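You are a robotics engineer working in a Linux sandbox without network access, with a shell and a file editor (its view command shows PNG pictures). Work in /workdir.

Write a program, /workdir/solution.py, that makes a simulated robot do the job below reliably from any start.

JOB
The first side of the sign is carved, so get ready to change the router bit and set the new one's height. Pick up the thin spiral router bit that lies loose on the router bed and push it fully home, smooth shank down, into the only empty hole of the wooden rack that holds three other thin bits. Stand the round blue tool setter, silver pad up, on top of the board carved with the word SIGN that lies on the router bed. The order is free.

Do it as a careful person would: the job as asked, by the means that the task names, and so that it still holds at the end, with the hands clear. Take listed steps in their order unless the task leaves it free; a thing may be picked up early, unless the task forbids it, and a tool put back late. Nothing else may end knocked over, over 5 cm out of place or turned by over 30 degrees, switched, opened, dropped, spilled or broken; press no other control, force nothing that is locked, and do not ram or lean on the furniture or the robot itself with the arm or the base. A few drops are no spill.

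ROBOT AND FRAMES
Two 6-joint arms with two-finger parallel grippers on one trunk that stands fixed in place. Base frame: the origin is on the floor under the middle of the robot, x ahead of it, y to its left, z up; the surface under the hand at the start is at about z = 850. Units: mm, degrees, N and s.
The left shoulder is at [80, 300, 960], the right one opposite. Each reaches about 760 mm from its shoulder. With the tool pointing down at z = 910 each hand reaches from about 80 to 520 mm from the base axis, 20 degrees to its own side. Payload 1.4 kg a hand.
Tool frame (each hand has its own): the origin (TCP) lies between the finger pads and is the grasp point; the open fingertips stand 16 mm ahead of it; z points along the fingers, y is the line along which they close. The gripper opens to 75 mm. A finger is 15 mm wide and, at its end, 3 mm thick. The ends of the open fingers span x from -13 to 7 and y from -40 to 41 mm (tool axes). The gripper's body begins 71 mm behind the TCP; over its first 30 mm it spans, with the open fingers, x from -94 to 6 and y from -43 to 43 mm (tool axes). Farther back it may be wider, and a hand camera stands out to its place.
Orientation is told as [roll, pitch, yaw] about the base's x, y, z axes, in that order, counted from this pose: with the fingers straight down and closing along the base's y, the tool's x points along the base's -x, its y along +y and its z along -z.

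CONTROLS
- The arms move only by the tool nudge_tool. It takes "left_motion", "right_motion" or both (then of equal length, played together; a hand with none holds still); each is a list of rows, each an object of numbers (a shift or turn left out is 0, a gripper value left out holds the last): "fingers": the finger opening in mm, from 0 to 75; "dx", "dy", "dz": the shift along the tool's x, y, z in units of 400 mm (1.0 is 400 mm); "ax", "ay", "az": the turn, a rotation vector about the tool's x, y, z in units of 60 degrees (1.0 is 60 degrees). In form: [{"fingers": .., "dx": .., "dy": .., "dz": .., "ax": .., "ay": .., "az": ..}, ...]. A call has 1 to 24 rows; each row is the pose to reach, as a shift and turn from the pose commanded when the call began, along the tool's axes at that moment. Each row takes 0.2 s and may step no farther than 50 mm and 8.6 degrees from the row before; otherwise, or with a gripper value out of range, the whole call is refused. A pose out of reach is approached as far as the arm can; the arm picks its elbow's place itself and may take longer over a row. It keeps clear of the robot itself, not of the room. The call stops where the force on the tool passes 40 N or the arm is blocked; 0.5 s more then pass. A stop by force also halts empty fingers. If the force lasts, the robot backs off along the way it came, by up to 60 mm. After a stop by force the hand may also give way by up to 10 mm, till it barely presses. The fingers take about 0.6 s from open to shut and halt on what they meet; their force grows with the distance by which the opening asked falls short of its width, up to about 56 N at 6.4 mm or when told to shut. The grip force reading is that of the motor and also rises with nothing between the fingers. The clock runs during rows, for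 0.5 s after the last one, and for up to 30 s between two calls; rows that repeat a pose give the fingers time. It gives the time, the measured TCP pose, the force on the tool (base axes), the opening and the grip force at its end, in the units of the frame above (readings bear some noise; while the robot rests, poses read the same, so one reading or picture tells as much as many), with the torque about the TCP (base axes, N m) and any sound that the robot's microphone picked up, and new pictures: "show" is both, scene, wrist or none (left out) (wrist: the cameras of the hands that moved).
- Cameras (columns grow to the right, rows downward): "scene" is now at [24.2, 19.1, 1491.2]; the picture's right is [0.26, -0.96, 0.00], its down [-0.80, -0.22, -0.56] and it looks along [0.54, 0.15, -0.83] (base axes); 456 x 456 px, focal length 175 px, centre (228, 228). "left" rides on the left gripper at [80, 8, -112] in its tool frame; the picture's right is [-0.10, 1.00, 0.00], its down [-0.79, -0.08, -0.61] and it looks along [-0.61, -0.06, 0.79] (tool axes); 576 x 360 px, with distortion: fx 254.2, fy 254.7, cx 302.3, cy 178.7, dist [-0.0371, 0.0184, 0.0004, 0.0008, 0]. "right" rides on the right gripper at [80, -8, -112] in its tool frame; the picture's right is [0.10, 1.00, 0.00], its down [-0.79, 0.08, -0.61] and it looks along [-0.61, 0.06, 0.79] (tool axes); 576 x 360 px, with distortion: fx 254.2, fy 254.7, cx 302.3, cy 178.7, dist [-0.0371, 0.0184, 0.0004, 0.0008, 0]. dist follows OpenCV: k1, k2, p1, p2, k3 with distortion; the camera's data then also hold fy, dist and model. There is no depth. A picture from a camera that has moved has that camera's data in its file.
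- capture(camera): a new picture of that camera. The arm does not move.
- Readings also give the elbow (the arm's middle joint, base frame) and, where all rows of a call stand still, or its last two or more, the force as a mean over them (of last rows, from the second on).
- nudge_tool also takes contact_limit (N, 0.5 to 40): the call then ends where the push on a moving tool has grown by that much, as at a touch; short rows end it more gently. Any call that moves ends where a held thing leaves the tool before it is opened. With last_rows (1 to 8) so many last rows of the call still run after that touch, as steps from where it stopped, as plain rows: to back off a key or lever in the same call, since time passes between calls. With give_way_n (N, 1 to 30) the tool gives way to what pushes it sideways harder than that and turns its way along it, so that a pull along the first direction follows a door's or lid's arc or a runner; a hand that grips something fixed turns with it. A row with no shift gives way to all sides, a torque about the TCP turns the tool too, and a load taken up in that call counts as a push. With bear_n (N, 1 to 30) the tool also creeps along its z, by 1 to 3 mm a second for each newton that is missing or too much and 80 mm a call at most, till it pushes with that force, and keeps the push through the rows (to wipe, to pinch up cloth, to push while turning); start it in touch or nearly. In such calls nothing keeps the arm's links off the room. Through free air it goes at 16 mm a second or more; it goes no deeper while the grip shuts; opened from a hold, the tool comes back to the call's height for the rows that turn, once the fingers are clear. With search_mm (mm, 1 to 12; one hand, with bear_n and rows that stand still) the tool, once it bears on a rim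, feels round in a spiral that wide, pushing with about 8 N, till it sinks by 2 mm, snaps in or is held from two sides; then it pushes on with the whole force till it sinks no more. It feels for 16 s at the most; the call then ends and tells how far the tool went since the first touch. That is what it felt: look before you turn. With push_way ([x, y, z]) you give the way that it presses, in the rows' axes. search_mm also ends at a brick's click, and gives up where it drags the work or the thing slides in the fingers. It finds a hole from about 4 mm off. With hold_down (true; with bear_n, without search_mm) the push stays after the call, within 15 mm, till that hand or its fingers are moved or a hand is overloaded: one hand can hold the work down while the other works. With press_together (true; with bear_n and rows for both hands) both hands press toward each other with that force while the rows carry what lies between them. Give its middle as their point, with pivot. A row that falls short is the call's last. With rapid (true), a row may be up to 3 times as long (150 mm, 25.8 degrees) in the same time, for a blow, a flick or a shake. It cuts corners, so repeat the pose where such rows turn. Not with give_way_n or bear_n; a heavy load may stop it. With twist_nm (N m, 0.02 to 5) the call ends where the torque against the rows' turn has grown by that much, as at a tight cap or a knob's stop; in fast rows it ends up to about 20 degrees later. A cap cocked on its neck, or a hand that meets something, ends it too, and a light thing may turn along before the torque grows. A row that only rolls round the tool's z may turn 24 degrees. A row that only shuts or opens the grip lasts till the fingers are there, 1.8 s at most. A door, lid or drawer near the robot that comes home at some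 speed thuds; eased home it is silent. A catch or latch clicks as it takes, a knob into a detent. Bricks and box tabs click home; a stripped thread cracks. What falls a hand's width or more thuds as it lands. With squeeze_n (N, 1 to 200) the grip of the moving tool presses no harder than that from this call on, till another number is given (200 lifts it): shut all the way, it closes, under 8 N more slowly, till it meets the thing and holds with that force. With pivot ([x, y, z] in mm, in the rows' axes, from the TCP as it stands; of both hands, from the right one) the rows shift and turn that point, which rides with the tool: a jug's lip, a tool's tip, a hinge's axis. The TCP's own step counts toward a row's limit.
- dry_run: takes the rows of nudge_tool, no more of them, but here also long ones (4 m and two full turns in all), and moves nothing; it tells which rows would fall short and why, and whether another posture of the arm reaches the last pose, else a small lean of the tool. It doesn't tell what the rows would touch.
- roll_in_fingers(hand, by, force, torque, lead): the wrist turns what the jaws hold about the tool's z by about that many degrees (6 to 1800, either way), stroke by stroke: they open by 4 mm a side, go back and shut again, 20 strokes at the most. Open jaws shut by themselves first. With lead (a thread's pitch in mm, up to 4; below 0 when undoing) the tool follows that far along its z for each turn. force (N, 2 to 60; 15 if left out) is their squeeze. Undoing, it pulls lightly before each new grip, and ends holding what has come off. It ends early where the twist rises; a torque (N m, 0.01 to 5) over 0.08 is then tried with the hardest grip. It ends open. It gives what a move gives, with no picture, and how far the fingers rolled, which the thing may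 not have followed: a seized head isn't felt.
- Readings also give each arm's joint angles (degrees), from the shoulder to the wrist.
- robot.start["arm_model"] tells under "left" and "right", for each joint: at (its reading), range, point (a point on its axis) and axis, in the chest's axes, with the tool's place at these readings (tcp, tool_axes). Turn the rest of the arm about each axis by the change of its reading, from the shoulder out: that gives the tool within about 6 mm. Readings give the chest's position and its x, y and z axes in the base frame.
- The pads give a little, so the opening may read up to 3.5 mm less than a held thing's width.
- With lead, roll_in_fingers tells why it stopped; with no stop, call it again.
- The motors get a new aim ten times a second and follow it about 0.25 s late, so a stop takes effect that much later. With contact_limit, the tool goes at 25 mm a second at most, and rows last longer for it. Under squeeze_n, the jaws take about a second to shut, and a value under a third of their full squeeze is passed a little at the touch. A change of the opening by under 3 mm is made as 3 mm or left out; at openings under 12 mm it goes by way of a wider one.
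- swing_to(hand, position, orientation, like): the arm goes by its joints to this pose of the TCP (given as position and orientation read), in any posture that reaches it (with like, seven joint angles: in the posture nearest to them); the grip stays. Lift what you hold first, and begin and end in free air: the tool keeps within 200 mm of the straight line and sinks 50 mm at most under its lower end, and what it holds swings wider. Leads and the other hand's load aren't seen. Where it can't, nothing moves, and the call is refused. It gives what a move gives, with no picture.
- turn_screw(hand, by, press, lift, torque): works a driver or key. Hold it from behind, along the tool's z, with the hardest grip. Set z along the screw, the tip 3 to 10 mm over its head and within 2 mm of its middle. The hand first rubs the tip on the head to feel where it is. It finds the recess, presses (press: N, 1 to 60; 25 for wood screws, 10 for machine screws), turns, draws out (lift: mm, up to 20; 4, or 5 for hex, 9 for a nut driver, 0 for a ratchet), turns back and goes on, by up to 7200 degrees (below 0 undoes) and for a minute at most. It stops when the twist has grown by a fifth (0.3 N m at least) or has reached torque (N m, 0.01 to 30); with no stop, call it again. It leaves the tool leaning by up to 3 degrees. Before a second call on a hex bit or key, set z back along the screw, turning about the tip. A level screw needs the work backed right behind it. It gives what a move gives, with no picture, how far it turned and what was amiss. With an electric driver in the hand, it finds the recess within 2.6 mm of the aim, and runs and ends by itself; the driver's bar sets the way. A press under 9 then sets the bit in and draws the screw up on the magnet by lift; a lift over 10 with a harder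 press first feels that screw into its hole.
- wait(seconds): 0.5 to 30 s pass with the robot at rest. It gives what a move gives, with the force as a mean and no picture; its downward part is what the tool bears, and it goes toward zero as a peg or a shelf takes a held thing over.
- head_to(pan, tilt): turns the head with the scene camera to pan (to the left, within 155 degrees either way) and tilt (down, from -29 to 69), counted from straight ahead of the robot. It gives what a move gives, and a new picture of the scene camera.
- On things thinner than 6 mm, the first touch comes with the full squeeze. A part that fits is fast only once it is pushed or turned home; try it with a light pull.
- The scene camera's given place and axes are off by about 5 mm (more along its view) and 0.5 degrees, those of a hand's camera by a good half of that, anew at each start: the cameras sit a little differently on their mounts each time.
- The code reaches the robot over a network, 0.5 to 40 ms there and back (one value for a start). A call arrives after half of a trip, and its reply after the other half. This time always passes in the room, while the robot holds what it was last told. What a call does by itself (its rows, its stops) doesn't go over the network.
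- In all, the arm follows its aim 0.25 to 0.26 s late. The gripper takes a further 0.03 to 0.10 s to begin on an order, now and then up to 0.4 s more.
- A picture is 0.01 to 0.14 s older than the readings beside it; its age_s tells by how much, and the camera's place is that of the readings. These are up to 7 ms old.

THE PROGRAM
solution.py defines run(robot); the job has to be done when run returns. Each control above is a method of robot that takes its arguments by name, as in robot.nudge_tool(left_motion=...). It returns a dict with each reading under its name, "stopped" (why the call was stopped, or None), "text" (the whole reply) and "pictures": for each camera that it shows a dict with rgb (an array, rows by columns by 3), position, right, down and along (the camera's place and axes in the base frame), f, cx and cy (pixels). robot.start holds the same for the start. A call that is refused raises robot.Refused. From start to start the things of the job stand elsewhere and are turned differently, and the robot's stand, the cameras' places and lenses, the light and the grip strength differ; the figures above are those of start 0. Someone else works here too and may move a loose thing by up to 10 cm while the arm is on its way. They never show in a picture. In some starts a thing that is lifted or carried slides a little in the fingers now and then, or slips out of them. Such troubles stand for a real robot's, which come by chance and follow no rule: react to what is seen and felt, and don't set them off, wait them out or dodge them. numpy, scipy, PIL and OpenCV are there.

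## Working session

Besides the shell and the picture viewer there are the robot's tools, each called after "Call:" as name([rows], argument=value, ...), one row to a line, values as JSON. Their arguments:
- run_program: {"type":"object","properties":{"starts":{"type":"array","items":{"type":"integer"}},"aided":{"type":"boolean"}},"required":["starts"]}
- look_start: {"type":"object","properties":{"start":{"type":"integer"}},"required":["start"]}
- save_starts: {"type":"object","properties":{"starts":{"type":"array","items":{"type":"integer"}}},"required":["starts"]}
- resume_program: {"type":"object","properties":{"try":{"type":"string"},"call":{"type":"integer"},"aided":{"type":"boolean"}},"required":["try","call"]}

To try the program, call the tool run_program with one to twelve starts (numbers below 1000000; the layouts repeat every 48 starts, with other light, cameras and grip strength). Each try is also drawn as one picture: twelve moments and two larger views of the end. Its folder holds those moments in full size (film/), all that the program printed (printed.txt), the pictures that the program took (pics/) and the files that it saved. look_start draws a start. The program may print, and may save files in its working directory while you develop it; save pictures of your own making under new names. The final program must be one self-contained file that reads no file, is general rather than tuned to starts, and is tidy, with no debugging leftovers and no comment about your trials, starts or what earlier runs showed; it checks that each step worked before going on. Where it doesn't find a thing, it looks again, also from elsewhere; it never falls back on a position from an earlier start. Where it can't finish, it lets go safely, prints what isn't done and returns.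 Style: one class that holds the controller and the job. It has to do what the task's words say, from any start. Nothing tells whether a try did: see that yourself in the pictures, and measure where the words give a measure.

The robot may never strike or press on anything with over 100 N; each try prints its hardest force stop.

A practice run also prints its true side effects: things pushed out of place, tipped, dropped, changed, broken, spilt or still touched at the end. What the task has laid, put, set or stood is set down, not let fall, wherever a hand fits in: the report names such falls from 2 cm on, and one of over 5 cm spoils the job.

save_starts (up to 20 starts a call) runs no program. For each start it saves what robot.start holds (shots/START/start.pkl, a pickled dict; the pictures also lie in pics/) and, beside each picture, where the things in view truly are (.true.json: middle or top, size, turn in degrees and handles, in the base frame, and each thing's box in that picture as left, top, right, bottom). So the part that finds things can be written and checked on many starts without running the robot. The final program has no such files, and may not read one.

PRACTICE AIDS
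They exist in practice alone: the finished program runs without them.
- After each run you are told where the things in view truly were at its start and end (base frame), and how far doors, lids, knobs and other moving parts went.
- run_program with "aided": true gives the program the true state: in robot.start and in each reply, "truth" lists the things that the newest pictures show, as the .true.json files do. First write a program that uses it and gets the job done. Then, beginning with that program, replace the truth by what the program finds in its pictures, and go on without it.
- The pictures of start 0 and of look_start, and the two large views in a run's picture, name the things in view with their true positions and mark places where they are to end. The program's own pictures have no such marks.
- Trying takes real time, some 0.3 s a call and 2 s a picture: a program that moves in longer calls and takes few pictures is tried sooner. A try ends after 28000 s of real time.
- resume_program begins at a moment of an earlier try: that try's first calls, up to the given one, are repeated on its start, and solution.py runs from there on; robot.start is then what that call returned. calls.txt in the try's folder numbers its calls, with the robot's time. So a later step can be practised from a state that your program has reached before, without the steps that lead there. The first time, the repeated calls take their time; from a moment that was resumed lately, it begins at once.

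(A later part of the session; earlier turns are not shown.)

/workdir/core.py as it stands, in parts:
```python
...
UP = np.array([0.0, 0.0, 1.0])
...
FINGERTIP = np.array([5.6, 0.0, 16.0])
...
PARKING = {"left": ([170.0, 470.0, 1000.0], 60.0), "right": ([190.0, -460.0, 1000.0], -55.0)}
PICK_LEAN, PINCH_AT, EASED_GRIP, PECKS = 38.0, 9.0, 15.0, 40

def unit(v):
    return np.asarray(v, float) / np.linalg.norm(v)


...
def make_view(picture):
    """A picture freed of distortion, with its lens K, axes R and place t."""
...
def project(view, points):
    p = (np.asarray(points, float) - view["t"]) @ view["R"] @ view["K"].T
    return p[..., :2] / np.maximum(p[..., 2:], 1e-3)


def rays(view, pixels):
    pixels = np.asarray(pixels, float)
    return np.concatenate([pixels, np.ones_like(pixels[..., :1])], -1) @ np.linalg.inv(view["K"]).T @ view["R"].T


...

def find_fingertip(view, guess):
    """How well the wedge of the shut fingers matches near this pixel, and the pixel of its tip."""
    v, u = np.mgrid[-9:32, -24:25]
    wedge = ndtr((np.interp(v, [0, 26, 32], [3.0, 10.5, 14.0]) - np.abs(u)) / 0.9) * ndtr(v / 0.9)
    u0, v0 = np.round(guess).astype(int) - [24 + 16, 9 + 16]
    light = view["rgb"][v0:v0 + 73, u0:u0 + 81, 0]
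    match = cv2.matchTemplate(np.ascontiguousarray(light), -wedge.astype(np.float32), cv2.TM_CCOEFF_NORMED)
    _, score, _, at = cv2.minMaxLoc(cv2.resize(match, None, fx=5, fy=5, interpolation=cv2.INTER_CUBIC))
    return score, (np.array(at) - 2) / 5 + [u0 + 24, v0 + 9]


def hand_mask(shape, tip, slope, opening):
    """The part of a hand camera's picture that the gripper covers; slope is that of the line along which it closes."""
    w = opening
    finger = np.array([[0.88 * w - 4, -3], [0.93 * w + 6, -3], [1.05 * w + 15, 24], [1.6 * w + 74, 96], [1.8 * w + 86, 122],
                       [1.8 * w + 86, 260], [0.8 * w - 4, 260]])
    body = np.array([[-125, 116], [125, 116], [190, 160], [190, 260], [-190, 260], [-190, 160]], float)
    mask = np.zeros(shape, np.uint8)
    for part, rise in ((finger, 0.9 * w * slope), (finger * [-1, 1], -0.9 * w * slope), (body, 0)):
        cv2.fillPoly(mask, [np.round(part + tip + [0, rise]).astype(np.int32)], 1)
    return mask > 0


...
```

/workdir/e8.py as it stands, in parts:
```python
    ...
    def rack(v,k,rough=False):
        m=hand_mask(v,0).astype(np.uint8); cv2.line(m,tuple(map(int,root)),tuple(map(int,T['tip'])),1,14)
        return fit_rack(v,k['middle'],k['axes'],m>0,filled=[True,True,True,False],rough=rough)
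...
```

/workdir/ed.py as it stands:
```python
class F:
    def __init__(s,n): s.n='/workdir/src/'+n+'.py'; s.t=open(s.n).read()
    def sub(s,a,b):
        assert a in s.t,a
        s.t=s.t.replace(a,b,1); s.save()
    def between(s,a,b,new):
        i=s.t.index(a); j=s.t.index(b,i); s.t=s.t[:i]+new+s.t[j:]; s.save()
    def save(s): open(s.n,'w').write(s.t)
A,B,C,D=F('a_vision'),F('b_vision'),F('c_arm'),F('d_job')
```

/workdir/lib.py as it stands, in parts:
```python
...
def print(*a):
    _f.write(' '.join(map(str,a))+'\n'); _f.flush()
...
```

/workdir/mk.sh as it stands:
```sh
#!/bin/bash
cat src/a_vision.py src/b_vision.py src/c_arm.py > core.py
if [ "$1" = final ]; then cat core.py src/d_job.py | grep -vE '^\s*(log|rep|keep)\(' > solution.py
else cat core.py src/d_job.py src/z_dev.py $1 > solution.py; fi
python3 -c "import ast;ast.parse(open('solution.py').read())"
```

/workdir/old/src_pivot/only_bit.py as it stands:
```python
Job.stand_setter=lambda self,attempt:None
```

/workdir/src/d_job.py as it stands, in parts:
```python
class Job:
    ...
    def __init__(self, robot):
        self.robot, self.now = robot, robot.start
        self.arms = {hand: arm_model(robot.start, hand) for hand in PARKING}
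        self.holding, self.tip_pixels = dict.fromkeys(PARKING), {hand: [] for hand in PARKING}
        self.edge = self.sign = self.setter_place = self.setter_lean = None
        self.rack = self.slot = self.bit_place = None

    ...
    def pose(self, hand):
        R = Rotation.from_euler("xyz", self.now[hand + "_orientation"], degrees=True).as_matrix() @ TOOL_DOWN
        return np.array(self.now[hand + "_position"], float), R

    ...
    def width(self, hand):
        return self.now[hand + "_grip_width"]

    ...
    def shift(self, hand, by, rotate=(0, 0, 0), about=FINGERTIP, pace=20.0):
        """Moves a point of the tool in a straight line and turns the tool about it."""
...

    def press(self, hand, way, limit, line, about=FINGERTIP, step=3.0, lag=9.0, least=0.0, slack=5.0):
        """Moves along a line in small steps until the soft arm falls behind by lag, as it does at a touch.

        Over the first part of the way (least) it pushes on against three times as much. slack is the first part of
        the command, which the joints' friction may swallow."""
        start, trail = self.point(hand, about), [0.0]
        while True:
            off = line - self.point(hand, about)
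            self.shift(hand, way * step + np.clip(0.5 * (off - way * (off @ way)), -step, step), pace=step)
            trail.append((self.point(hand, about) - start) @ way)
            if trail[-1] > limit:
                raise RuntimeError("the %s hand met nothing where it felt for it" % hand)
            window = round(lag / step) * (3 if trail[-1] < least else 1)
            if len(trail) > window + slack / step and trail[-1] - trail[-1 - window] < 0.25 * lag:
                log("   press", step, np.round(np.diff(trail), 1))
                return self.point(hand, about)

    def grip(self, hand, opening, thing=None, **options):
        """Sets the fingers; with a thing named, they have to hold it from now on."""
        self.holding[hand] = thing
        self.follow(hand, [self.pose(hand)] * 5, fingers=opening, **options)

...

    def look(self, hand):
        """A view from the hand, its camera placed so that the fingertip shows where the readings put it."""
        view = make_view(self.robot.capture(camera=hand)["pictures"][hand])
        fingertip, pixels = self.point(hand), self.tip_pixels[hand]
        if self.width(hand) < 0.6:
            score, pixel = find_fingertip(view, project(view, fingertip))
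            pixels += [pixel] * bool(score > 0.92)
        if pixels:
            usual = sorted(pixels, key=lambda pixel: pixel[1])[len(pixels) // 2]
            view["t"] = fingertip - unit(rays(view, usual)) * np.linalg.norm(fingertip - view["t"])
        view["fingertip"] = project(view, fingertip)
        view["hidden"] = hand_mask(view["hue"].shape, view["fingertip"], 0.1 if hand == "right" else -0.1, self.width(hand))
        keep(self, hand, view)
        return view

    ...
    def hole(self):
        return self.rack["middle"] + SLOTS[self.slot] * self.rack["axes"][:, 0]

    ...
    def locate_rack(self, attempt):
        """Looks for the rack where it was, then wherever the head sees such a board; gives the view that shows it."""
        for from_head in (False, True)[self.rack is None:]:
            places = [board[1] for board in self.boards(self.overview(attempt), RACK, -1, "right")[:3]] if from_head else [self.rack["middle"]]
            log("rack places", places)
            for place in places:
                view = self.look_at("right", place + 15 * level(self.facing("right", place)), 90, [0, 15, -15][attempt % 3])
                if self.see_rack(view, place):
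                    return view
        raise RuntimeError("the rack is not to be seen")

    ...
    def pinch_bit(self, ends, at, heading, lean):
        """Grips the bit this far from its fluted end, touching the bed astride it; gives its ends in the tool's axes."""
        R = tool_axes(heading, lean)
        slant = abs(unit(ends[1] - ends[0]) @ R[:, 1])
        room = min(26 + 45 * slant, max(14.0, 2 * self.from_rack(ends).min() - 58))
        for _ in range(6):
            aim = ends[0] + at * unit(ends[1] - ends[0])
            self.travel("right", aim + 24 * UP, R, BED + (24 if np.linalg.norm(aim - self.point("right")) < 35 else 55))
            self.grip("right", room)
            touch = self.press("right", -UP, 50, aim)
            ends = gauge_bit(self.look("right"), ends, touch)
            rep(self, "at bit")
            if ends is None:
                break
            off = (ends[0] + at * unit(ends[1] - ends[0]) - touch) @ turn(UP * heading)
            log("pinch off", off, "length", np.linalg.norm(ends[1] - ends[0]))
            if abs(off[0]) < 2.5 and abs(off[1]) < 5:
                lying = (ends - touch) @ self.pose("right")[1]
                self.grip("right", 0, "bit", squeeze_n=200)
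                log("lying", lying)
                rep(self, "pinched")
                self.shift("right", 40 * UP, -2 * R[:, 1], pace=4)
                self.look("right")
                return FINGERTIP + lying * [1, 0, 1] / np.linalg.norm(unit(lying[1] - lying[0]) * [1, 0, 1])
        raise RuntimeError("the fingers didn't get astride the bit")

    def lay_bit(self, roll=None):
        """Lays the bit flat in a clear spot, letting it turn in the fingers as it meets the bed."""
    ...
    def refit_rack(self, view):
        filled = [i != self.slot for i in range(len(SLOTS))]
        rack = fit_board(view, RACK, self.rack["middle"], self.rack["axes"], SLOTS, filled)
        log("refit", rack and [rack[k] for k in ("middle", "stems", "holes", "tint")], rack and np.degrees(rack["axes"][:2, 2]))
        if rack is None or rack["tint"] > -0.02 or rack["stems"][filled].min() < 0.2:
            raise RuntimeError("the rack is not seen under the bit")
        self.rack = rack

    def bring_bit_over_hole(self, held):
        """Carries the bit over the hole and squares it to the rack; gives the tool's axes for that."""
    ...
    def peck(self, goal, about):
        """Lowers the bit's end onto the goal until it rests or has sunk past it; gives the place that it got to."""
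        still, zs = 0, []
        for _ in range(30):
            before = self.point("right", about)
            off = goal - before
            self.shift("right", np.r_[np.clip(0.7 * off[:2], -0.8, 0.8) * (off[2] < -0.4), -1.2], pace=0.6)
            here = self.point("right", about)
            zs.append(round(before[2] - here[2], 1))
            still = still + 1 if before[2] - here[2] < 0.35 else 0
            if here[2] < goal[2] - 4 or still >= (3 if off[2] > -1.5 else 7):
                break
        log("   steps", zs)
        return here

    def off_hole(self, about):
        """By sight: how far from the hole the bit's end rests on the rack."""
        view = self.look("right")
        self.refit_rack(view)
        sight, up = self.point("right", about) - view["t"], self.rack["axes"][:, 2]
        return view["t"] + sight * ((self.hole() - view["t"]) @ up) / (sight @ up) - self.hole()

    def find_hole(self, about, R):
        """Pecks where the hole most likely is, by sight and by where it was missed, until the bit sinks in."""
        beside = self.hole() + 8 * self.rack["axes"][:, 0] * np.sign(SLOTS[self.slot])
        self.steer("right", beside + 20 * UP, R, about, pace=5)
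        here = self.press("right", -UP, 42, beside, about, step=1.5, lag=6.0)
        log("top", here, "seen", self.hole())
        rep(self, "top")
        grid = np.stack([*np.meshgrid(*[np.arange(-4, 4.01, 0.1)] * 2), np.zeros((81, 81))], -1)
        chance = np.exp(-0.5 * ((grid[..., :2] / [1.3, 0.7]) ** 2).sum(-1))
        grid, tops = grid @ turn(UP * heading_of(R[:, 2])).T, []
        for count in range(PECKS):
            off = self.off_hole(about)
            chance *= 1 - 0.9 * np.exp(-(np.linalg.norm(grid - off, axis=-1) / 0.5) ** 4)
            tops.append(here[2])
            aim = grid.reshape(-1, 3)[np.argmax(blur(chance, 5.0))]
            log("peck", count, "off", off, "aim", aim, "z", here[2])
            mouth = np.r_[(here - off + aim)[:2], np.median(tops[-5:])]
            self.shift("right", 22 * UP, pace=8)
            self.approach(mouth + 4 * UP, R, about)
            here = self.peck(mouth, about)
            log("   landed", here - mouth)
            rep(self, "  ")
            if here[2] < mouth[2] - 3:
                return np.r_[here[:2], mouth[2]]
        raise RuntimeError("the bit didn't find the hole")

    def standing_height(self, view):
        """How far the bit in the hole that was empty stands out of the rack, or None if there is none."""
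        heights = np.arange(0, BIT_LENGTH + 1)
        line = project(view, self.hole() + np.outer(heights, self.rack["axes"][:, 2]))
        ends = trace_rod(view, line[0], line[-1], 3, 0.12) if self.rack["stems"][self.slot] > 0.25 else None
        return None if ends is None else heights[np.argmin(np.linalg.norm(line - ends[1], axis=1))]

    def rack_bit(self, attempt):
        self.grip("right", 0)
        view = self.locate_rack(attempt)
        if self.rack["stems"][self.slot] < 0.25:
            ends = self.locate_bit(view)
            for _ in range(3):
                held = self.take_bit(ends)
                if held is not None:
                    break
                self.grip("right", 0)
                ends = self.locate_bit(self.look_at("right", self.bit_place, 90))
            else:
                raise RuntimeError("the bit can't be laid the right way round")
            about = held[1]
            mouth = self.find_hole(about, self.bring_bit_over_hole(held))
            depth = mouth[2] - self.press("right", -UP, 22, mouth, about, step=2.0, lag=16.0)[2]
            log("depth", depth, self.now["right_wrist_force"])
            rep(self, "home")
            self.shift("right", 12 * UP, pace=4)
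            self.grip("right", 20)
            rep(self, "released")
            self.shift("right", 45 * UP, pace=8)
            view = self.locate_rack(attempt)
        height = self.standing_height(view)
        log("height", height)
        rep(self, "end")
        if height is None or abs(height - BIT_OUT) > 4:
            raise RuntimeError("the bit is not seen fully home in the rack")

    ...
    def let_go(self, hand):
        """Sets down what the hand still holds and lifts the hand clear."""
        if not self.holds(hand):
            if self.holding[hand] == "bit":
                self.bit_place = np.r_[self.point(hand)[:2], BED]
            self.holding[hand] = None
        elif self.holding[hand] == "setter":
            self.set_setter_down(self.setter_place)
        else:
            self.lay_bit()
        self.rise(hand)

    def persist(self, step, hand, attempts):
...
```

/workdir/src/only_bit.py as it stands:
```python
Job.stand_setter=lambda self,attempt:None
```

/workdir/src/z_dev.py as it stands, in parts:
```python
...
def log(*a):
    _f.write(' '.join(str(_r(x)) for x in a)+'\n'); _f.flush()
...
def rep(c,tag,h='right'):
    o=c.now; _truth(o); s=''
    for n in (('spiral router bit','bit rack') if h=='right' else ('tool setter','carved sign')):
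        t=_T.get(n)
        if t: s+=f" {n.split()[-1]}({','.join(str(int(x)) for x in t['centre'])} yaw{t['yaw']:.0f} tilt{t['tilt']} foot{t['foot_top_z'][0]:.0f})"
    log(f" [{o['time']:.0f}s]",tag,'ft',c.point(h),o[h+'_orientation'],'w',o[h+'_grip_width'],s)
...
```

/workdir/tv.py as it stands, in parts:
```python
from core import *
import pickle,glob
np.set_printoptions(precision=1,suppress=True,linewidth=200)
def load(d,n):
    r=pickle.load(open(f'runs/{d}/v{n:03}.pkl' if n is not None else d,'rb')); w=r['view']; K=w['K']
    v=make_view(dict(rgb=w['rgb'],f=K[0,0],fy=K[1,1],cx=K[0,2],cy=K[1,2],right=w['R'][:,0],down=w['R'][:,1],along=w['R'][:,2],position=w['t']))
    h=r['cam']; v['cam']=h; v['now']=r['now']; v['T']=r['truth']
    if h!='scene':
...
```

```bash
cd /workdir && cat > up.py <<'P'
from ed import *
B.between('def find_fingertip(','def hand_mask(','''def find_wedge(view, guess, top, left, right):
    """How well a finger's dark wedge matches near this pixel, and the pixel of its tip.

    top is half the width of the tip, and left and right are the slopes of its sides."""
    v, u = np.mgrid[-8:(27 if left == right else 13), -20:21]
    wedge = ndtr((top + left * v + u) / 0.9) * ndtr((top + right * v - u) / 0.9) * ndtr(v / 0.9)
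    u0, v0 = np.round(guess).astype(int) - [20 + 16, 8 + 16]
    light = view["rgb"][v0:v0 + len(v) + 32, u0:u0 + 73, 0]
    match = cv2.matchTemplate(np.ascontiguousarray(light), -wedge.astype(np.float32), cv2.TM_CCOEFF_NORMED)
    _, score, _, at = cv2.minMaxLoc(cv2.resize(match, None, fx=5, fy=5, interpolation=cv2.INTER_CUBIC))
    return score, (np.array(at) - 2) / 5 + [u0 + 20, v0 + 8]


def range_fingertips(view, tips):
    """How well the open fingers' tips are seen near these places, and how far their middle is from the camera."""
    left, right = project(view, tips)
    scores, pixels = zip(find_wedge(view, left, 2.2, 0.78, 0.22), find_wedge(view, right, 2.2, 0.22, 0.78))
    sights = rays(view, pixels)
    depths = np.linalg.lstsq((sights * [[-1], [1]]).T, tips[1] - tips[0], rcond=None)[0]
    return min(scores), np.linalg.norm(depths @ sights) / 2


''')
D.between('    def look(self, hand):','        view["fingertip"] = project','''    def look(self, hand):
        """A view from the hand, its camera placed so that the fingertips show where the readings put them."""
        view = make_view(self.robot.capture(camera=hand)["pictures"][hand])
        fingertip, pixels, ranges = self.point(hand), self.tip_pixels[hand], self.tip_ranges[hand]
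        if self.width(hand) < 0.6:
            score, pixel = find_wedge(view, project(view, fingertip), 3.0, 0.29, 0.29)
            pixels += [pixel] * bool(score > 0.92)
        elif self.width(hand) > 70:
            score, distance = range_fingertips(view, fingertip + np.outer([-1, 1], self.pose(hand)[1][:, 1]) * (self.width(hand) + 3) / 2)
            ranges += [distance] * bool(score > 0.88)
            log("range", score, distance)
        sight = rays(view, sorted(pixels, key=lambda pixel: pixel[1])[len(pixels) // 2]) if pixels else fingertip - view["t"]
        view["t"] = fingertip - unit(sight) * (np.median(ranges) if ranges else np.linalg.norm(fingertip - view["t"]))
''')
D.sub('''        self.holding, self.tip_pixels = dict.fromkeys(PARKING), {hand: [] for hand in PARKING}
''','''        self.holding, self.jerk = dict.fromkeys(PARKING), 0.0
        self.tip_pixels, self.tip_ranges = {hand: [] for hand in PARKING}, {hand: [] for hand in PARKING}
''')
D.between('    def press(self','    def grip(self','''    def press(self, hand, way, limit, line, about=FINGERTIP, step=3.0, lag=9.0, least=0.0):
        """Moves along a line in small steps until the soft arm falls behind by lag, as it does at a touch.

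        The joints' friction lets the arm through in jerks, so it may fall behind by two of those without a touch, and
        by more before it gets going. Over the first part of the way (least) it pushes on against three times the lag."""
        start, trail = self.point(hand, about), [0.0]
        while True:
            off = line - self.point(hand, about)
            self.shift(hand, way * step + np.clip(0.5 * (off - way * (off @ way)), -step, step), pace=step)
            trail.append((self.point(hand, about) - start) @ way)
            if trail[-1] > limit:
                raise RuntimeError("the %s hand met nothing where it felt for it" % hand)
            self.jerk = np.diff(trail).max()
            window = round(max(3 * lag * (trail[-1] < least), 21 * (trail[-1] < 3), 2.2 * self.jerk, lag) / step)
            if len(trail) > window and trail[-1] - trail[-1 - window] < 0.25 * lag:
                log("   press", step, np.round(np.diff(trail), 1))
                return self.point(hand, about)

''')
D.sub('still >= (3 if off[2] > -1.5 else 7):','1.2 * still >= max(3.5, 1.5 * self.jerk) + 5 * (off[2] < -1.5):')
D.sub('for _ in range(30):\n            before','for _ in range(36):\n            before')
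D.between('    def off_hole(','    def find_hole(','''    def off_hole(self, about):
        """By sight: how far a point of the bit is beside the hole if it is level with the rack's top, and how far over that."""
        view = self.look("right")
        self.refit_rack(view)
        point, up = self.point("right", about), self.rack["axes"][:, 2]
        height, sight = (point - self.hole()) @ up, point - view["t"]
        return point - sight * height / (sight @ up) - self.hole(), height

''')
D.sub('''            off = self.off_hole(about)
''','''            off, height = self.off_hole(about)
''')
D.sub('"z", here[2])','"z", here[2], "height", height)')
D.between('    def standing_height(','    def standing_height(','''    def push_home(self, mouth, held):
        """Pushes the bit down the hole, makes sure by sight that it is in it, and lets go."""
        depth = mouth[2] - self.press("right", -UP, 22, mouth, held[1], step=2.0, lag=16.0)[2]
        off, height = self.off_hole(held[1] + depth * unit(held[0] - held[1]))
        log("depth", depth, off, height, self.now["right_wrist_force"])
        rep(self, "home")
        if depth < 9 or height > 9 or np.linalg.norm(off) > 2.5:
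            raise RuntimeError("the bit didn't go down the hole")
        self.shift("right", 12 * UP, pace=4)
        self.grip("right", 20)
        rep(self, "released")
        self.shift("right", 45 * UP, pace=8)

''')
D.between('            about = held[1]','        height = self.standing_height(view)','''            self.push_home(self.find_hole(held[1], self.bring_bit_over_hole(held)), held)
            view = self.locate_rack(attempt)
''')
D.sub('''        self.grip("right", 0)
        view = self.locate_rack(attempt)
        if self.rack["stems"][self.slot] < 0.25:
''','''        view = self.locate_rack(attempt)
        if self.rack["stems"][self.slot] < 0.25:
            self.grip("right", 0)
''')
D.sub('''        for from_head in (False, True)[self.rack is None:]:
''','''        self.grip("right", 75)
        for from_head in (False, True)[self.rack is None:]:
''')
D.sub('''        else:
            self.lay_bit()
''','''        else:
            self.shift(hand, 30 * UP, pace=4)
            self.lay_bit()
''')
A.sub('38.0, 9.0, 15.0, 40','38.0, 7.0, 15.0, 40')
D.sub('abs(off[0]) < 2.5 and abs(off[1]) < 5','abs(off[0]) < 2.0 and abs(off[1]) < 5')
P
python3 up.py && ./mk.sh src/only_bit.py && cat > t29.py <<'P'
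from core import *
from tv import load
for run in ('027_start3','027_start34','027_start5','025_start0','026_start22'):
  for n in (2,3,4):
    v=load(run,n)
    if v['cam']=='right' and v['now']['right_grip_width']<0.6:
        s,p=find_wedge(v,v['fingertip'],3.0,.29,.29); print(run,n,round(s,3),p-v['fingertip'])
P
python3 t29.py
```

```text
027_start3 2 0.973 [0.2 0.4]
027_start3 3 0.977 [0.  0.2]
027_start3 4 0.977 [0.  0.4]
027_start34 2 0.97 [ 0.  -0.2]
027_start34 3 0.974 [-0.   0.8]
027_start5 2 0.887 [ 0.1 -0.3]
027_start5 3 0.981 [0.  0.2]
025_start0 2 0.96 [-0.2  0.2]
025_start0 3 0.975 [0.  0.6]
025_start0 4 0.974 [0.  0.6]
026_start22 2 0.977 [ 0.4 -0.3]
026_start22 3 0.982 [0.  0.2]
```

```bash
cd /workdir && wc -l src/*.py && cat src/d_job.py
```

```text
  250 src/a_vision.py
  220 src/b_vision.py
   45 src/c_arm.py
  628 src/d_job.py
    1 src/only_bit.py
   26 src/z_dev.py
 1170 total


class Job:
    """The controller and the job. A step that doesn't work out raises RuntimeError, and the job is taken up anew."""

    def __init__(self, robot):
        self.robot, self.now = robot, robot.start
        self.arms = {hand: arm_model(robot.start, hand) for hand in PARKING}
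        self.holding, self.jerk = dict.fromkeys(PARKING), 0.0
        self.tip_pixels, self.tip_ranges = {hand: [] for hand in PARKING}, {hand: [] for hand in PARKING}
        self.edge = self.sign = self.setter_place = self.setter_lean = None
        self.rack = self.slot = self.bit_place = None

    # Moving

    def pose(self, hand):
        R = Rotation.from_euler("xyz", self.now[hand + "_orientation"], degrees=True).as_matrix() @ TOOL_DOWN
        return np.array(self.now[hand + "_position"], float), R

    def point(self, hand, about=FINGERTIP):
        p, R = self.pose(hand)
        return p + R @ about

    def width(self, hand):
        return self.now[hand + "_grip_width"]

    def holds(self, hand):
        """Whether the opening is that of the thing which the hand has taken."""
        low, high = {"setter": (40.0, 60.0), "bit": (0.6, 4.5), None: (1.0, 0.0)}[self.holding[hand]]
        return low < self.width(hand) < high

    def follow(self, hand, poses, fingers=None, **options):
        """Takes the tool through poses that lie a row apart."""
        p0, R0 = self.pose(hand)
        for first in range(0, len(poses), 24):
            rows = []
            for p, R in poses[first:first + 24]:
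                values = np.r_[R0.T @ (p - p0) / 400, turn_of(R0.T @ R) / 60]
                rows.append(dict(zip(("dx", "dy", "dz", "ax", "ay", "az"), map(float, values))))
                if fingers is not None:
                    rows[-1]["fingers"] = float(fingers)
            self.now = self.robot.nudge_tool(**{hand + "_motion": rows}, **options)
            if self.now["stopped"]:
                raise RuntimeError("the %s arm stopped: %s" % (hand, self.now["stopped"]))
            if self.holding[hand] and not self.holds(hand):
                raise RuntimeError("the %s is not in the fingers" % self.holding[hand])
            p0, R0 = p, R

    def shift(self, hand, by, rotate=(0, 0, 0), about=FINGERTIP, pace=20.0):
        """Moves a point of the tool in a straight line and turns the tool about it."""
        p, R = self.pose(hand)
        by, rotate = np.array(by, float), np.array(rotate, float)
        count = int(max(1, np.ceil(np.linalg.norm(by) / pace), np.ceil(np.linalg.norm(rotate) / min(6, pace))))
        poses = []
        for part in np.arange(1, count + 1) / count:
            axes = turn(rotate * part) @ R
            poses.append((p + R @ about + by * part - axes @ about, axes))
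        self.follow(hand, poses)

    def steer(self, hand, place, R, about=FINGERTIP, pace=20.0):
        self.shift(hand, place - self.point(hand, about), turn_of(R @ self.pose(hand)[1].T), about, pace)

    def reach(self, hand, place, R):
        """Joint angles that bring the fingertip to this place, or None."""
        return inverse(self.arms[hand], place - R @ FINGERTIP, R)

    def spare(self, hand, place, R):
        """How far the joints are from their ends with the fingertip at this place."""
        arm, joints = self.arms[hand], self.reach(hand, place, R)
        return -np.inf if joints is None else min((joints - arm["low"]).min(), (arm["high"] - joints).min())

    def above(self, hand, place, R, height):
        """The place at this height from which the fingertip comes down: straight over it, else as steeply as it can."""
        rise, inward = max(0.0, height - place[2]), -level(self.facing(hand, place))
        places = [place + rise * (UP + slope * inward) for slope in (0.0, 0.25, 0.5, 1.0)]
        return next((over for over in places if self.reach(hand, over, R) is not None), places[-1])

    def rise(self, hand, height=CLEAR_HEIGHT):
        here, R = self.point(hand), self.pose(hand)[1]
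        if here[2] < height - 12:
            self.shift(hand, self.above(hand, here, R, height + 6) - here)

    def travel(self, hand, place, R, height=CLEAR_HEIGHT):
        """Rises to this height, goes by the joints without dipping under it, and comes down to the place."""
        self.rise(hand, height)
        arm, goal = self.arms[hand], self.reach(hand, self.above(hand, place, R, height), R)
        if goal is None:
            raise RuntimeError("a place is out of the %s hand's reach" % hand)
        joints = np.array(self.now[hand + "_joint angles"], float)[JOINTS]
        (p0, R0), (model_p, model_R) = self.pose(hand), forward(arm, joints)[:2]
        floor, way = min(height, self.point(hand)[2]), []
        for part in np.linspace(0, 1, 121):
            p, axes = forward(arm, joints + (goal - joints) * part)[:2]
            p, axes = p + (p0 - model_p) * (1 - part), turn(turn_of(R0 @ model_R.T) * (1 - part)) @ axes
            way.append((p + UP * max(0.0, floor - (p + axes @ FINGERTIP)[2]), axes))
        poses, last = [], way[0]
        for here, ahead in zip(way[1:], way[2:] + [None]):
            if ahead is None or np.linalg.norm(ahead[0] - last[0]) > 30 or np.linalg.norm(turn_of(ahead[1] @ last[1].T)) > 7.5:
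                poses.append(here)
                last = here
        self.follow(hand, poses)
        self.steer(hand, place, R)

    def press(self, hand, way, limit, line, about=FINGERTIP, step=3.0, lag=9.0, least=0.0):
        """Moves along a line in small steps until the soft arm falls behind by lag, as it does at a touch.

        The joints' friction lets the arm through in jerks, so it may fall behind by two of those without a touch, and
        by more before it gets going. Over the first part of the way (least) it pushes on against three times the lag."""
        start, trail = self.point(hand, about), [0.0]
        while True:
            off = line - self.point(hand, about)
            self.shift(hand, way * step + np.clip(0.5 * (off - way * (off @ way)), -step, step), pace=step)
            trail.append((self.point(hand, about) - start) @ way)
            if trail[-1] > limit:
                raise RuntimeError("the %s hand met nothing where it felt for it" % hand)
            self.jerk = np.diff(trail).max()
            window = round(max(3 * lag * (trail[-1] < least), 21 * (trail[-1] < 3), 2.2 * self.jerk, lag) / step)
            if len(trail) > window and trail[-1] - trail[-1 - window] < 0.25 * lag:
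                log("   press", step, np.round(np.diff(trail), 1))
                return self.point(hand, about)

    def grip(self, hand, opening, thing=None, **options):
        """Sets the fingers; with a thing named, they have to hold it from now on."""
        self.holding[hand] = thing
        self.follow(hand, [self.pose(hand)] * 5, fingers=opening, **options)

    def facing(self, hand, place):
        return heading_of(place - self.arms[hand]["point"][1])

    def least_lean(self, hand, place, heading, low=0):
        """The smallest lean of the tool with which the fingertip gets to this place."""
        for lean in range(low, 48, 2):
            if self.reach(hand, place, tool_axes(heading, lean)) is not None:
                return lean
        raise RuntimeError("a place is out of the %s hand's reach" % hand)

    def park(self, hand):
        place, heading = PARKING[hand]
        if np.linalg.norm(self.point(hand) - place) > 40:
            self.travel(hand, np.array(place), tool_axes(heading, 0))

    # Looking

    def look(self, hand):
        """A view from the hand, its camera placed so that the fingertips show where the readings put them."""
        view = make_view(self.robot.capture(camera=hand)["pictures"][hand])
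        fingertip, pixels, ranges = self.point(hand), self.tip_pixels[hand], self.tip_ranges[hand]
        if self.width(hand) < 0.6:
            score, pixel = find_wedge(view, project(view, fingertip), 3.0, 0.29, 0.29)
            pixels += [pixel] * bool(score > 0.92)
        elif self.width(hand) > 70:
            score, distance = range_fingertips(view, fingertip + np.outer([-1, 1], self.pose(hand)[1][:, 1]) * (self.width(hand) + 3) / 2)
            ranges += [distance] * bool(score > 0.88)
            log("range", score, distance)
        sight = rays(view, sorted(pixels, key=lambda pixel: pixel[1])[len(pixels) // 2]) if pixels else fingertip - view["t"]
        view["t"] = fingertip - unit(sight) * (np.median(ranges) if ranges else np.linalg.norm(fingertip - view["t"]))
        view["fingertip"] = project(view, fingertip)
        view["hidden"] = hand_mask(view["hue"].shape, view["fingertip"], 0.1 if hand == "right" else -0.1, self.width(hand))
        keep(self, hand, view)
        return view

    def look_at(self, hand, place, gap, aside=0.0, height=CLEAR_HEIGHT):
        """A view with the fingers pointing at the place from this far, as steeply as the arm can."""
        heading = self.facing(hand, place) + aside
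        for lean in range(0, 60, 3):
            R = tool_axes(heading, lean)
            if self.reach(hand, place - gap * R[:, 2], R) is not None:
                self.travel(hand, place - gap * R[:, 2], R, height)
                return self.look(hand)
        raise RuntimeError("a place is out of the %s hand's sight" % hand)

    def on_bed(self, place, margin=0.0):
        return (place - self.edge[0]) @ level(self.edge[1]) > margin

    def overview(self, attempt=0):
        """With both hands out of the way: a view of the whole bed from the head, in which its front edge shows."""
        for hand in PARKING:
            self.park(hand)
        for pan in np.roll([10, 30, -15], -attempt):
            self.now = self.robot.head_to(pan=float(pan), tilt=52.0)
            view = make_view(self.now["pictures"]["scene"])
            keep(self, "scene", view)
            self.edge = find_front_edge(view, BED, np.array([400.0, -100.0]), 220) or self.edge
            if self.edge:
                return view
        raise RuntimeError("the bed's front edge is not to be seen")

    def boards(self, view, size, tint, hand):
        """The boards of this kind on the bed and within the hand's reach, in a view of the whole bed."""
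        found = find_boards(view, size, tint, self.arms[hand]["point"][1], 700)
        return [board for board in found if self.on_bed(board[1])]

    # The tool setter

    def see_sign(self):
        """Takes the sign's pose from a view of the left hand; gives that view and the turn that levels it."""
        for _ in range(3):
            expected = self.sign["middle"]
            view = self.look_at("left", expected - 35 * level(self.facing("left", expected)), 135, height=BED + 55)
            if self.holding["left"]:
                hide(view, view["fingertip"], view["fingertip"], 54)
            sign = next((as_board(*board[1:]) for board in find_boards(view, SIGN, 1, expected, 140, seen=0.35)), None)
            for _ in range(2):
                sign = sign and fit_board(view, SIGN, sign["middle"], sign["axes"])
            log("sign seen", sign and (sign["middle"], sign["tint"], np.degrees(sign["axes"][:2, 2])), "from", expected)
            if sign is None or sign["tint"] < 0.02:
                break
            self.sign = dict(sign, middle=self.point("left") + levelling(sign) @ (sign["middle"] - self.point("left")))
            if np.linalg.norm(self.sign["middle"] - expected) < 45:
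                return view, sign
        raise RuntimeError("the hand doesn't see the sign")

    def setter_is_on_sign(self):
        """Whether the setter is seen in the sign's middle, where the letters bear it level."""
        view, sign = self.see_sign()
        foot = find_setter(view)
        if foot is None:
            return False
        eye, off = (view["t"] - sign["middle"]) @ sign["axes"], (foot - sign["middle"]) @ sign["axes"]
        off = eye + (off - eye) * eye[2] / (eye[2] - off[2])
        log("setter off the middle", off)
        rep(self, "checked", "left")
        return bool(abs(off[0]) < 25 and abs(off[1]) < 14)

    def take_setter(self, foot):
        """Comes down round the setter until the fingers touch, centres them by sight and grips it by its rim."""
        sure = False
        for _ in range(6):
            heading = self.facing("left", foot)
            R = tool_axes(heading, self.least_lean("left", foot, heading, self.setter_lean))
            back = level(heading) * np.interp(self.setter_lean, [0, 15, 40], [6.5, 6.0, 2.0])
            self.travel("left", foot - back + 38 * UP, R, foot[2] + 38)
            seen = find_setter(self.look("left"))
            log("over setter", seen, "from", foot)
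            if seen is None:
                break
            if np.linalg.norm(seen - foot) > 12:
                foot, sure = seen, False
                continue
            touch = self.press("left", -UP, 60, (foot if sure else seen) - back)
            foot, sure = find_setter(self.look("left")), True
            log("at setter", foot, "touch", touch)
            rep(self, "touch", "left")
            if foot is None:
                break
            off = (foot - back - touch) @ turn(UP * heading)
            if abs(off[0]) < 4.5 and abs(off[1]) < 7 and off[2] > -11:
                self.setter_place = np.r_[foot[:2], touch[2]]
                self.grip("left", 0, "setter", squeeze_n=200)
                return
        raise RuntimeError("the fingers didn't get round the setter")

    def set_setter_down(self, place):
        """Lowers the setter till it stands, the hand leaning as it did when it took it, and lets go."""
        heading, over = self.facing("left", place), place + 35 * UP
        self.travel("left", over, tool_axes(heading, self.least_lean("left", over, heading, self.setter_lean)), BED + 55)
        self.press("left", -UP, 70, place - 4 * level(heading))
        log("aim", place - 4 * level(heading))
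        rep(self, "set down", "left")
        self.shift("left", 5 * UP)
        self.grip("left", 75)
        self.shift("left", 50 * UP, pace=10)

    def stand_setter(self, attempt):
        view = self.overview(attempt)
        signs = self.boards(view, SIGN, 1, "left")
        spots = [spot for spot in find_blue_spots(view, np.array([520.0, 180.0]), 420) if self.on_bed(spot)]
        log("signs", signs[:2], "spots", spots[:3])
        if not signs:
            raise RuntimeError("the sign is not to be seen")
        self.sign = as_board(*signs[0][1:])
        self.grip("left", 75)
        for spot in spots[:3]:
            view = self.look_at("left", spot, 130, [0, 15, -15][attempt % 3])
            foot = find_setter(view)
            log("setter seen", foot, "from", spot)
            if foot is not None and self.on_bed(foot, -25):
                break
        else:
            raise RuntimeError("the setter is not to be seen")
< truncated lines 289-351 >
...15]

    def examine_bit(self, ends):
        """Looks closely at what seems to be the bit: its fluted end and its other end, or None."""
        evidence = 0.0
        for gap, aside in ((62, 0), (38, 20), (38, -20), (30, 0)):
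            middle = ends.mean(0)
            view = self.look_at("right", middle + 22 * level(self.facing("right", middle)), gap, aside, BED + 55)
            seen = sorted(self.bits_in(view), key=lambda e: np.linalg.norm(e.mean(0) - middle))
            log("close look", [e.ravel() for e in seen])
            if not seen or np.linalg.norm(seen[0].mean(0) - middle) > 130:
                return None
            moved = np.linalg.norm(seen[0].mean(0) - middle) > 25
            ends = seen[0] if (seen[0][1] - seen[0][0]) @ (ends[1] - ends[0]) > 0 else seen[0][::-1]
            evidence = 0.0 if moved else evidence + flutes_first(view, ends)
            log("flutes", evidence)
            if abs(evidence) > 0.9:
                break
        return ends if evidence >= 0 else ends[::-1]

    def locate_bit(self, view):
        """Searches this view, then the place where the bit was last, then the bed all round: its two ends."""
        centre = self.rack["middle"] - RACK[2] * UP if self.bit_place is None else self.bit_place
        across, side = level(self.edge[1]), level(self.edge[1] + 90)
        grid = [self.edge[0] + across * depth + side * along for depth in (60, 170, 280) for along in range(-400, 301, 140)]
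        for place in [None, centre] + sorted(grid, key=lambda p: np.linalg.norm(p - centre)):
            if place is not None:
                if self.reach("right", place, tool_axes(self.facing("right", place), 44)) is None:
                    continue
                view = self.look_at("right", place, 120)
            log("search", place, [e.mean(0) for e in self.bits_in(view)])
            for rough in self.bits_in(view)[:2]:
                ends = self.examine_bit(rough)
                if ends is not None:
                    self.bit_place = ends.mean(0)
                    return ends
        raise RuntimeError("the loose bit is not to be seen")

    def can_pinch(self, place, heading, lean):
        """Whether the hand gets to the place in this attitude, with its camera clear of the rack."""
        R = tool_axes(heading, lean)
        camera = place + R @ (CAMERA_CORNER - FINGERTIP)
        return (level(heading) @ level(self.facing("right", place)) > -0.2
                and (camera[2] > BED + 60 or self.from_rack([camera])[0] > 55)
                and all(self.reach("right", place + UP * z, R) is not None for z in (0, 30)))

    def pinch_bit(self, ends, at, heading, lean):
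        """Grips the bit this far from its fluted end, touching the bed astride it; gives its ends in the tool's axes."""
        R = tool_axes(heading, lean)
        slant = abs(unit(ends[1] - ends[0]) @ R[:, 1])
        room = min(26 + 45 * slant, max(14.0, 2 * self.from_rack(ends).min() - 58))
        for _ in range(6):
            aim = ends[0] + at * unit(ends[1] - ends[0])
            self.travel("right", aim + 24 * UP, R, BED + (24 if np.linalg.norm(aim - self.point("right")) < 35 else 55))
            self.grip("right", room)
            touch = self.press("right", -UP, 50, aim)
            ends = gauge_bit(self.look("right"), ends, touch)
            rep(self, "at bit")
            if ends is None:
                break
            off = (ends[0] + at * unit(ends[1] - ends[0]) - touch) @ turn(UP * heading)
            log("pinch off", off, "length", np.linalg.norm(ends[1] - ends[0]))
            if abs(off[0]) < 2.0 and abs(off[1]) < 5:
                lying = (ends - touch) @ self.pose("right")[1]
                self.grip("right", 0, "bit", squeeze_n=200)
                log("lying", lying)
                rep(self, "pinched")
                self.shift("right", 40 * UP, -2 * R[:, 1], pace=4)
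                self.look("right")
                return FINGERTIP + lying * [1, 0, 1] / np.linalg.norm(unit(lying[1] - lying[0]) * [1, 0, 1])
        raise RuntimeError("the fingers didn't get astride the bit")

    def lay_bit(self, roll=None):
        """Lays the bit flat in a clear spot, letting it turn in the fingers as it meets the bed."""
        place = self.clear_spot(65)
        heading = self.facing("right", place)
        lean = self.least_lean("right", place + 60 * UP, heading)
        R = tool_axes(heading, PICK_LEAN) if roll is None else tool_axes(heading, lean, roll)
        way = unit(unit(R[:, 0] * [1, 1, 0]) - UP)
        self.travel("right", place - 56 * way, R)
        self.grip("right", 0, "bit", squeeze_n=EASED_GRIP)
        self.bit_place = self.press("right", way, 90, place, least=46.0)
        self.shift("right", -5 * way)
        self.grip("right", 16, squeeze_n=200)
        self.shift("right", 40 * UP, pace=8)
        rep(self, "laid")

    def take_bit(self, ends):
        """Lifts the bit by its flutes and gives its ends in the tool's axes, or else only lays it so that this can be done."""
        axis = heading_of(ends[1] - ends[0])
        for lean, off in product((PICK_LEAN, PICK_LEAN + 5), (0, 12, -12, 24, -24)):
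            if self.can_pinch(ends[0], axis + off, lean):
                return self.pinch_bit(ends, PINCH_AT, axis + off, lean)
        grasps = sorted(product(range(0, 44, 6), range(-45, 46, 15), (0, 180)), key=lambda g: g[0] + 1.5 * abs(g[1]) + g[2] / 20)
        for lean, off, flip in grasps:
            if self.can_pinch(ends.mean(0), axis + off + flip, lean):
                self.pinch_bit(ends, BIT_LENGTH / 2, axis + off + flip, lean)
                self.lay_bit(-100.0 if flip else 0.0)
                return None
        raise RuntimeError("the bit lies where the hand can't take it")

    # Racking the bit

    def racking_axes(self, held):
        """The tool's axes that stand the held bit on its shank, with the hand off the rack and far from its joints' ends."""
        lean = np.degrees(np.arctan2(held[0, 0] - held[1, 0], held[1, 2] - held[0, 2]))
        outward, best = self.rack["axes"][:, 0] * np.sign(SLOTS[self.slot]), (-np.inf, None)
        for heading in range(-120, 121, 3):
            R = tool_axes(heading, lean, 180)
            if self.from_rack([self.hole() - 130 * level(heading)])[0] > 60:
                spare = min(self.spare("right", self.hole() + z * UP, R) for z in (0, 70))
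                best = max(best, (spare - 10 * np.sign(level(heading) @ outward), heading, R), key=lambda choice: choice[0])
        if best[1] is None:
            raise RuntimeError("the hole is out of the right hand's reach")
        log("racking", best[:2], lean)
        return best[2]

    def refit_rack(self, view):
        filled = [i != self.slot for i in range(len(SLOTS))]
        rack = fit_board(view, RACK, self.rack["middle"], self.rack["axes"], SLOTS, filled)
        log("refit", rack and [rack[k] for k in ("middle", "stems", "holes", "tint")], rack and np.degrees(rack["axes"][:2, 2]))
        if rack is None or rack["tint"] > -0.02 or rack["stems"][filled].min() < 0.2:
            raise RuntimeError("the rack is not seen under the bit")
        self.rack = rack

    def bring_bit_over_hole(self, held):
        """Carries the bit over the hole and squares it to the rack; gives the tool's axes for that."""
        for _ in range(3):
            expected, R = self.hole(), self.racking_axes(held)
            self.travel("right", expected + 75 * UP - 25 * level(self.facing("right", expected)), R, BED + 115)
            rep(self, "over rack")
            if not self.see_rack(self.look("right"), self.rack["middle"]):
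                raise RuntimeError("the rack is not seen under the bit")
            if np.linalg.norm(self.hole() - expected) < 40:
                break
        for height in (32, 24):
            self.steer("right", self.hole() + height * UP, R, held[1], pace=8)
            self.refit_rack(self.look("right"))
            axes = self.pose("right")[1]
            tilt = np.degrees(np.cross(axes @ unit(held[0] - held[1]), self.rack["axes"][:, 2]))
            R = turn(np.clip(tilt, -10, 10)) @ axes
            log("tilt", tilt)
            rep(self, "square")
        return R

    def approach(self, place, R, about):
        """Brings the bit's end down to a place a little over the rack, in steps that the joints' friction lets through."""
        self.steer("right", np.r_[place[:2], max(place[2] + 8, self.point("right", about)[2])], R, about, pace=6)
        for _ in range(14):
            off = place - self.point("right", about)
            if off[2] > -1:
                break
            self.shift("right", np.r_[0.7 * off[:2], max(0.8 * off[2], -3.0)], pace=1.5)

    def peck(self, goal, about):
        """Lowers the bit's end onto the goal until it rests or has sunk past it; gives the place that it got to."""
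        still, zs = 0, []
        for _ in range(36):
            before = self.point("right", about)
            off = goal - before
            self.shift("right", np.r_[np.clip(0.7 * off[:2], -0.8, 0.8) * (off[2] < -0.4), -1.2], pace=0.6)
            here = self.point("right", about)
            zs.append(round(before[2] - here[2], 1))
            still = still + 1 if before[2] - here[2] < 0.35 else 0
            if here[2] < goal[2] - 4 or 1.2 * still >= max(3.5, 1.5 * self.jerk) + 5 * (off[2] < -1.5):
                break
        log("   steps", zs)
        return here

    def off_hole(self, about):
        """By sight: how far a point of the bit is beside the hole if it is level with the rack's top, and how far over that."""
        view = self.look("right")
        self.refit_rack(view)
        point, up = self.point("right", about), self.rack["axes"][:, 2]
        height, sight = (point - self.hole()) @ up, point - view["t"]
        return point - sight * height / (sight @ up) - self.hole(), height

    def find_hole(self, about, R):
        """Pecks where the hole most likely is, by sight and by where it was missed, until the bit sinks in."""
        beside = self.hole() + 8 * self.rack["axes"][:, 0] * np.sign(SLOTS[self.slot])
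        self.steer("right", beside + 20 * UP, R, about, pace=5)
        here = self.press("right", -UP, 42, beside, about, step=1.5, lag=6.0)
        log("top", here, "seen", self.hole())
        rep(self, "top")
        grid = np.stack([*np.meshgrid(*[np.arange(-4, 4.01, 0.1)] * 2), np.zeros((81, 81))], -1)
        chance = np.exp(-0.5 * ((grid[..., :2] / [1.3, 0.7]) ** 2).sum(-1))
        grid, tops = grid @ turn(UP * heading_of(R[:, 2])).T, []
        for count in range(PECKS):
            off, height = self.off_hole(about)
            chance *= 1 - 0.9 * np.exp(-(np.linalg.norm(grid - off, axis=-1) / 0.5) ** 4)
            tops.append(here[2])
            aim = grid.reshape(-1, 3)[np.argmax(blur(chance, 5.0))]
            log("peck", count, "off", off, "aim", aim, "z", here[2], "height", height)
            mouth = np.r_[(here - off + aim)[:2], np.median(tops[-5:])]
            self.shift("right", 22 * UP, pace=8)
            self.approach(mouth + 4 * UP, R, about)
            here = self.peck(mouth, about)
            log("   landed", here - mouth)
            rep(self, "  ")
            if here[2] < mouth[2] - 3:
                return np.r_[here[:2], mouth[2]]
        raise RuntimeError("the bit didn't find the hole")

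    def push_home(self, mouth, held):
        """Pushes the bit down the hole, makes sure by sight that it is in it, and lets go."""
        depth = mouth[2] - self.press("right", -UP, 22, mouth, held[1], step=2.0, lag=16.0)[2]
        off, height = self.off_hole(held[1] + depth * unit(held[0] - held[1]))
        log("depth", depth, off, height, self.now["right_wrist_force"])
        rep(self, "home")
        if depth < 9 or height > 9 or np.linalg.norm(off) > 2.5:
            raise RuntimeError("the bit didn't go down the hole")
        self.shift("right", 12 * UP, pace=4)
        self.grip("right", 20)
        rep(self, "released")
        self.shift("right", 45 * UP, pace=8)

    def standing_height(self, view):
        """How far the bit in the hole that was empty stands out of the rack, or None if there is none."""
        heights = np.arange(0, BIT_LENGTH + 1)
        line = project(view, self.hole() + np.outer(heights, self.rack["axes"][:, 2]))
        ends = trace_rod(view, line[0], line[-1], 3, 0.12) if self.rack["stems"][self.slot] > 0.25 else None
        return None if ends is None else heights[np.argmin(np.linalg.norm(line - ends[1], axis=1))]

    def rack_bit(self, attempt):
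        view = self.locate_rack(attempt)
        if self.rack["stems"][self.slot] < 0.25:
            self.grip("right", 0)
            ends = self.locate_bit(view)
            for _ in range(3):
                held = self.take_bit(ends)
                if held is not None:
                    break
                self.grip("right", 0)
                ends = self.locate_bit(self.look_at("right", self.bit_place, 90))
            else:
                raise RuntimeError("the bit can't be laid the right way round")
            self.push_home(self.find_hole(held[1], self.bring_bit_over_hole(held)), held)
            view = self.locate_rack(attempt)
        height = self.standing_height(view)
        log("height", height)
        rep(self, "end")
        if height is None or abs(height - BIT_OUT) > 4:
            raise RuntimeError("the bit is not seen fully home in the rack")

    # The whole job

    def let_go(self, hand):
        """Sets down what the hand still holds and lifts the hand clear."""
        if not self.holds(hand):
            if self.holding[hand] == "bit":
                self.bit_place = np.r_[self.point(hand)[:2], BED]
            self.holding[hand] = None
        elif self.holding[hand] == "setter":
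            self.set_setter_down(self.setter_place)
        else:
            self.shift(hand, 30 * UP, pace=4)
            self.lay_bit()
        self.rise(hand)

    def persist(self, step, hand, attempts):
        """Tries a step until it works; gives what went wrong last if it never does."""
        trouble = None
        for attempt in range(attempts):
            try:
                self.let_go(hand)
                step(attempt)
                return None
            except (RuntimeError, self.robot.Refused) as error:
                trouble = str(error)
                log("TROUBLE", trouble)
                rep(self, "trouble", hand)
        return trouble

    def run(self):
        trouble = self.persist(self.stand_setter, "left", 6)
        if trouble:
            print("Not done: the tool setter does not stand on the sign (%s)." % trouble)
        trouble = self.persist(self.rack_bit, "right", 3)
        if trouble:
            print("Not done: the spiral bit is not home in the rack (%s)." % trouble)
        for hand in PARKING:
            self.persist(lambda attempt: self.park(hand), hand, 3)


def run(robot):
    Job(robot).run()
```

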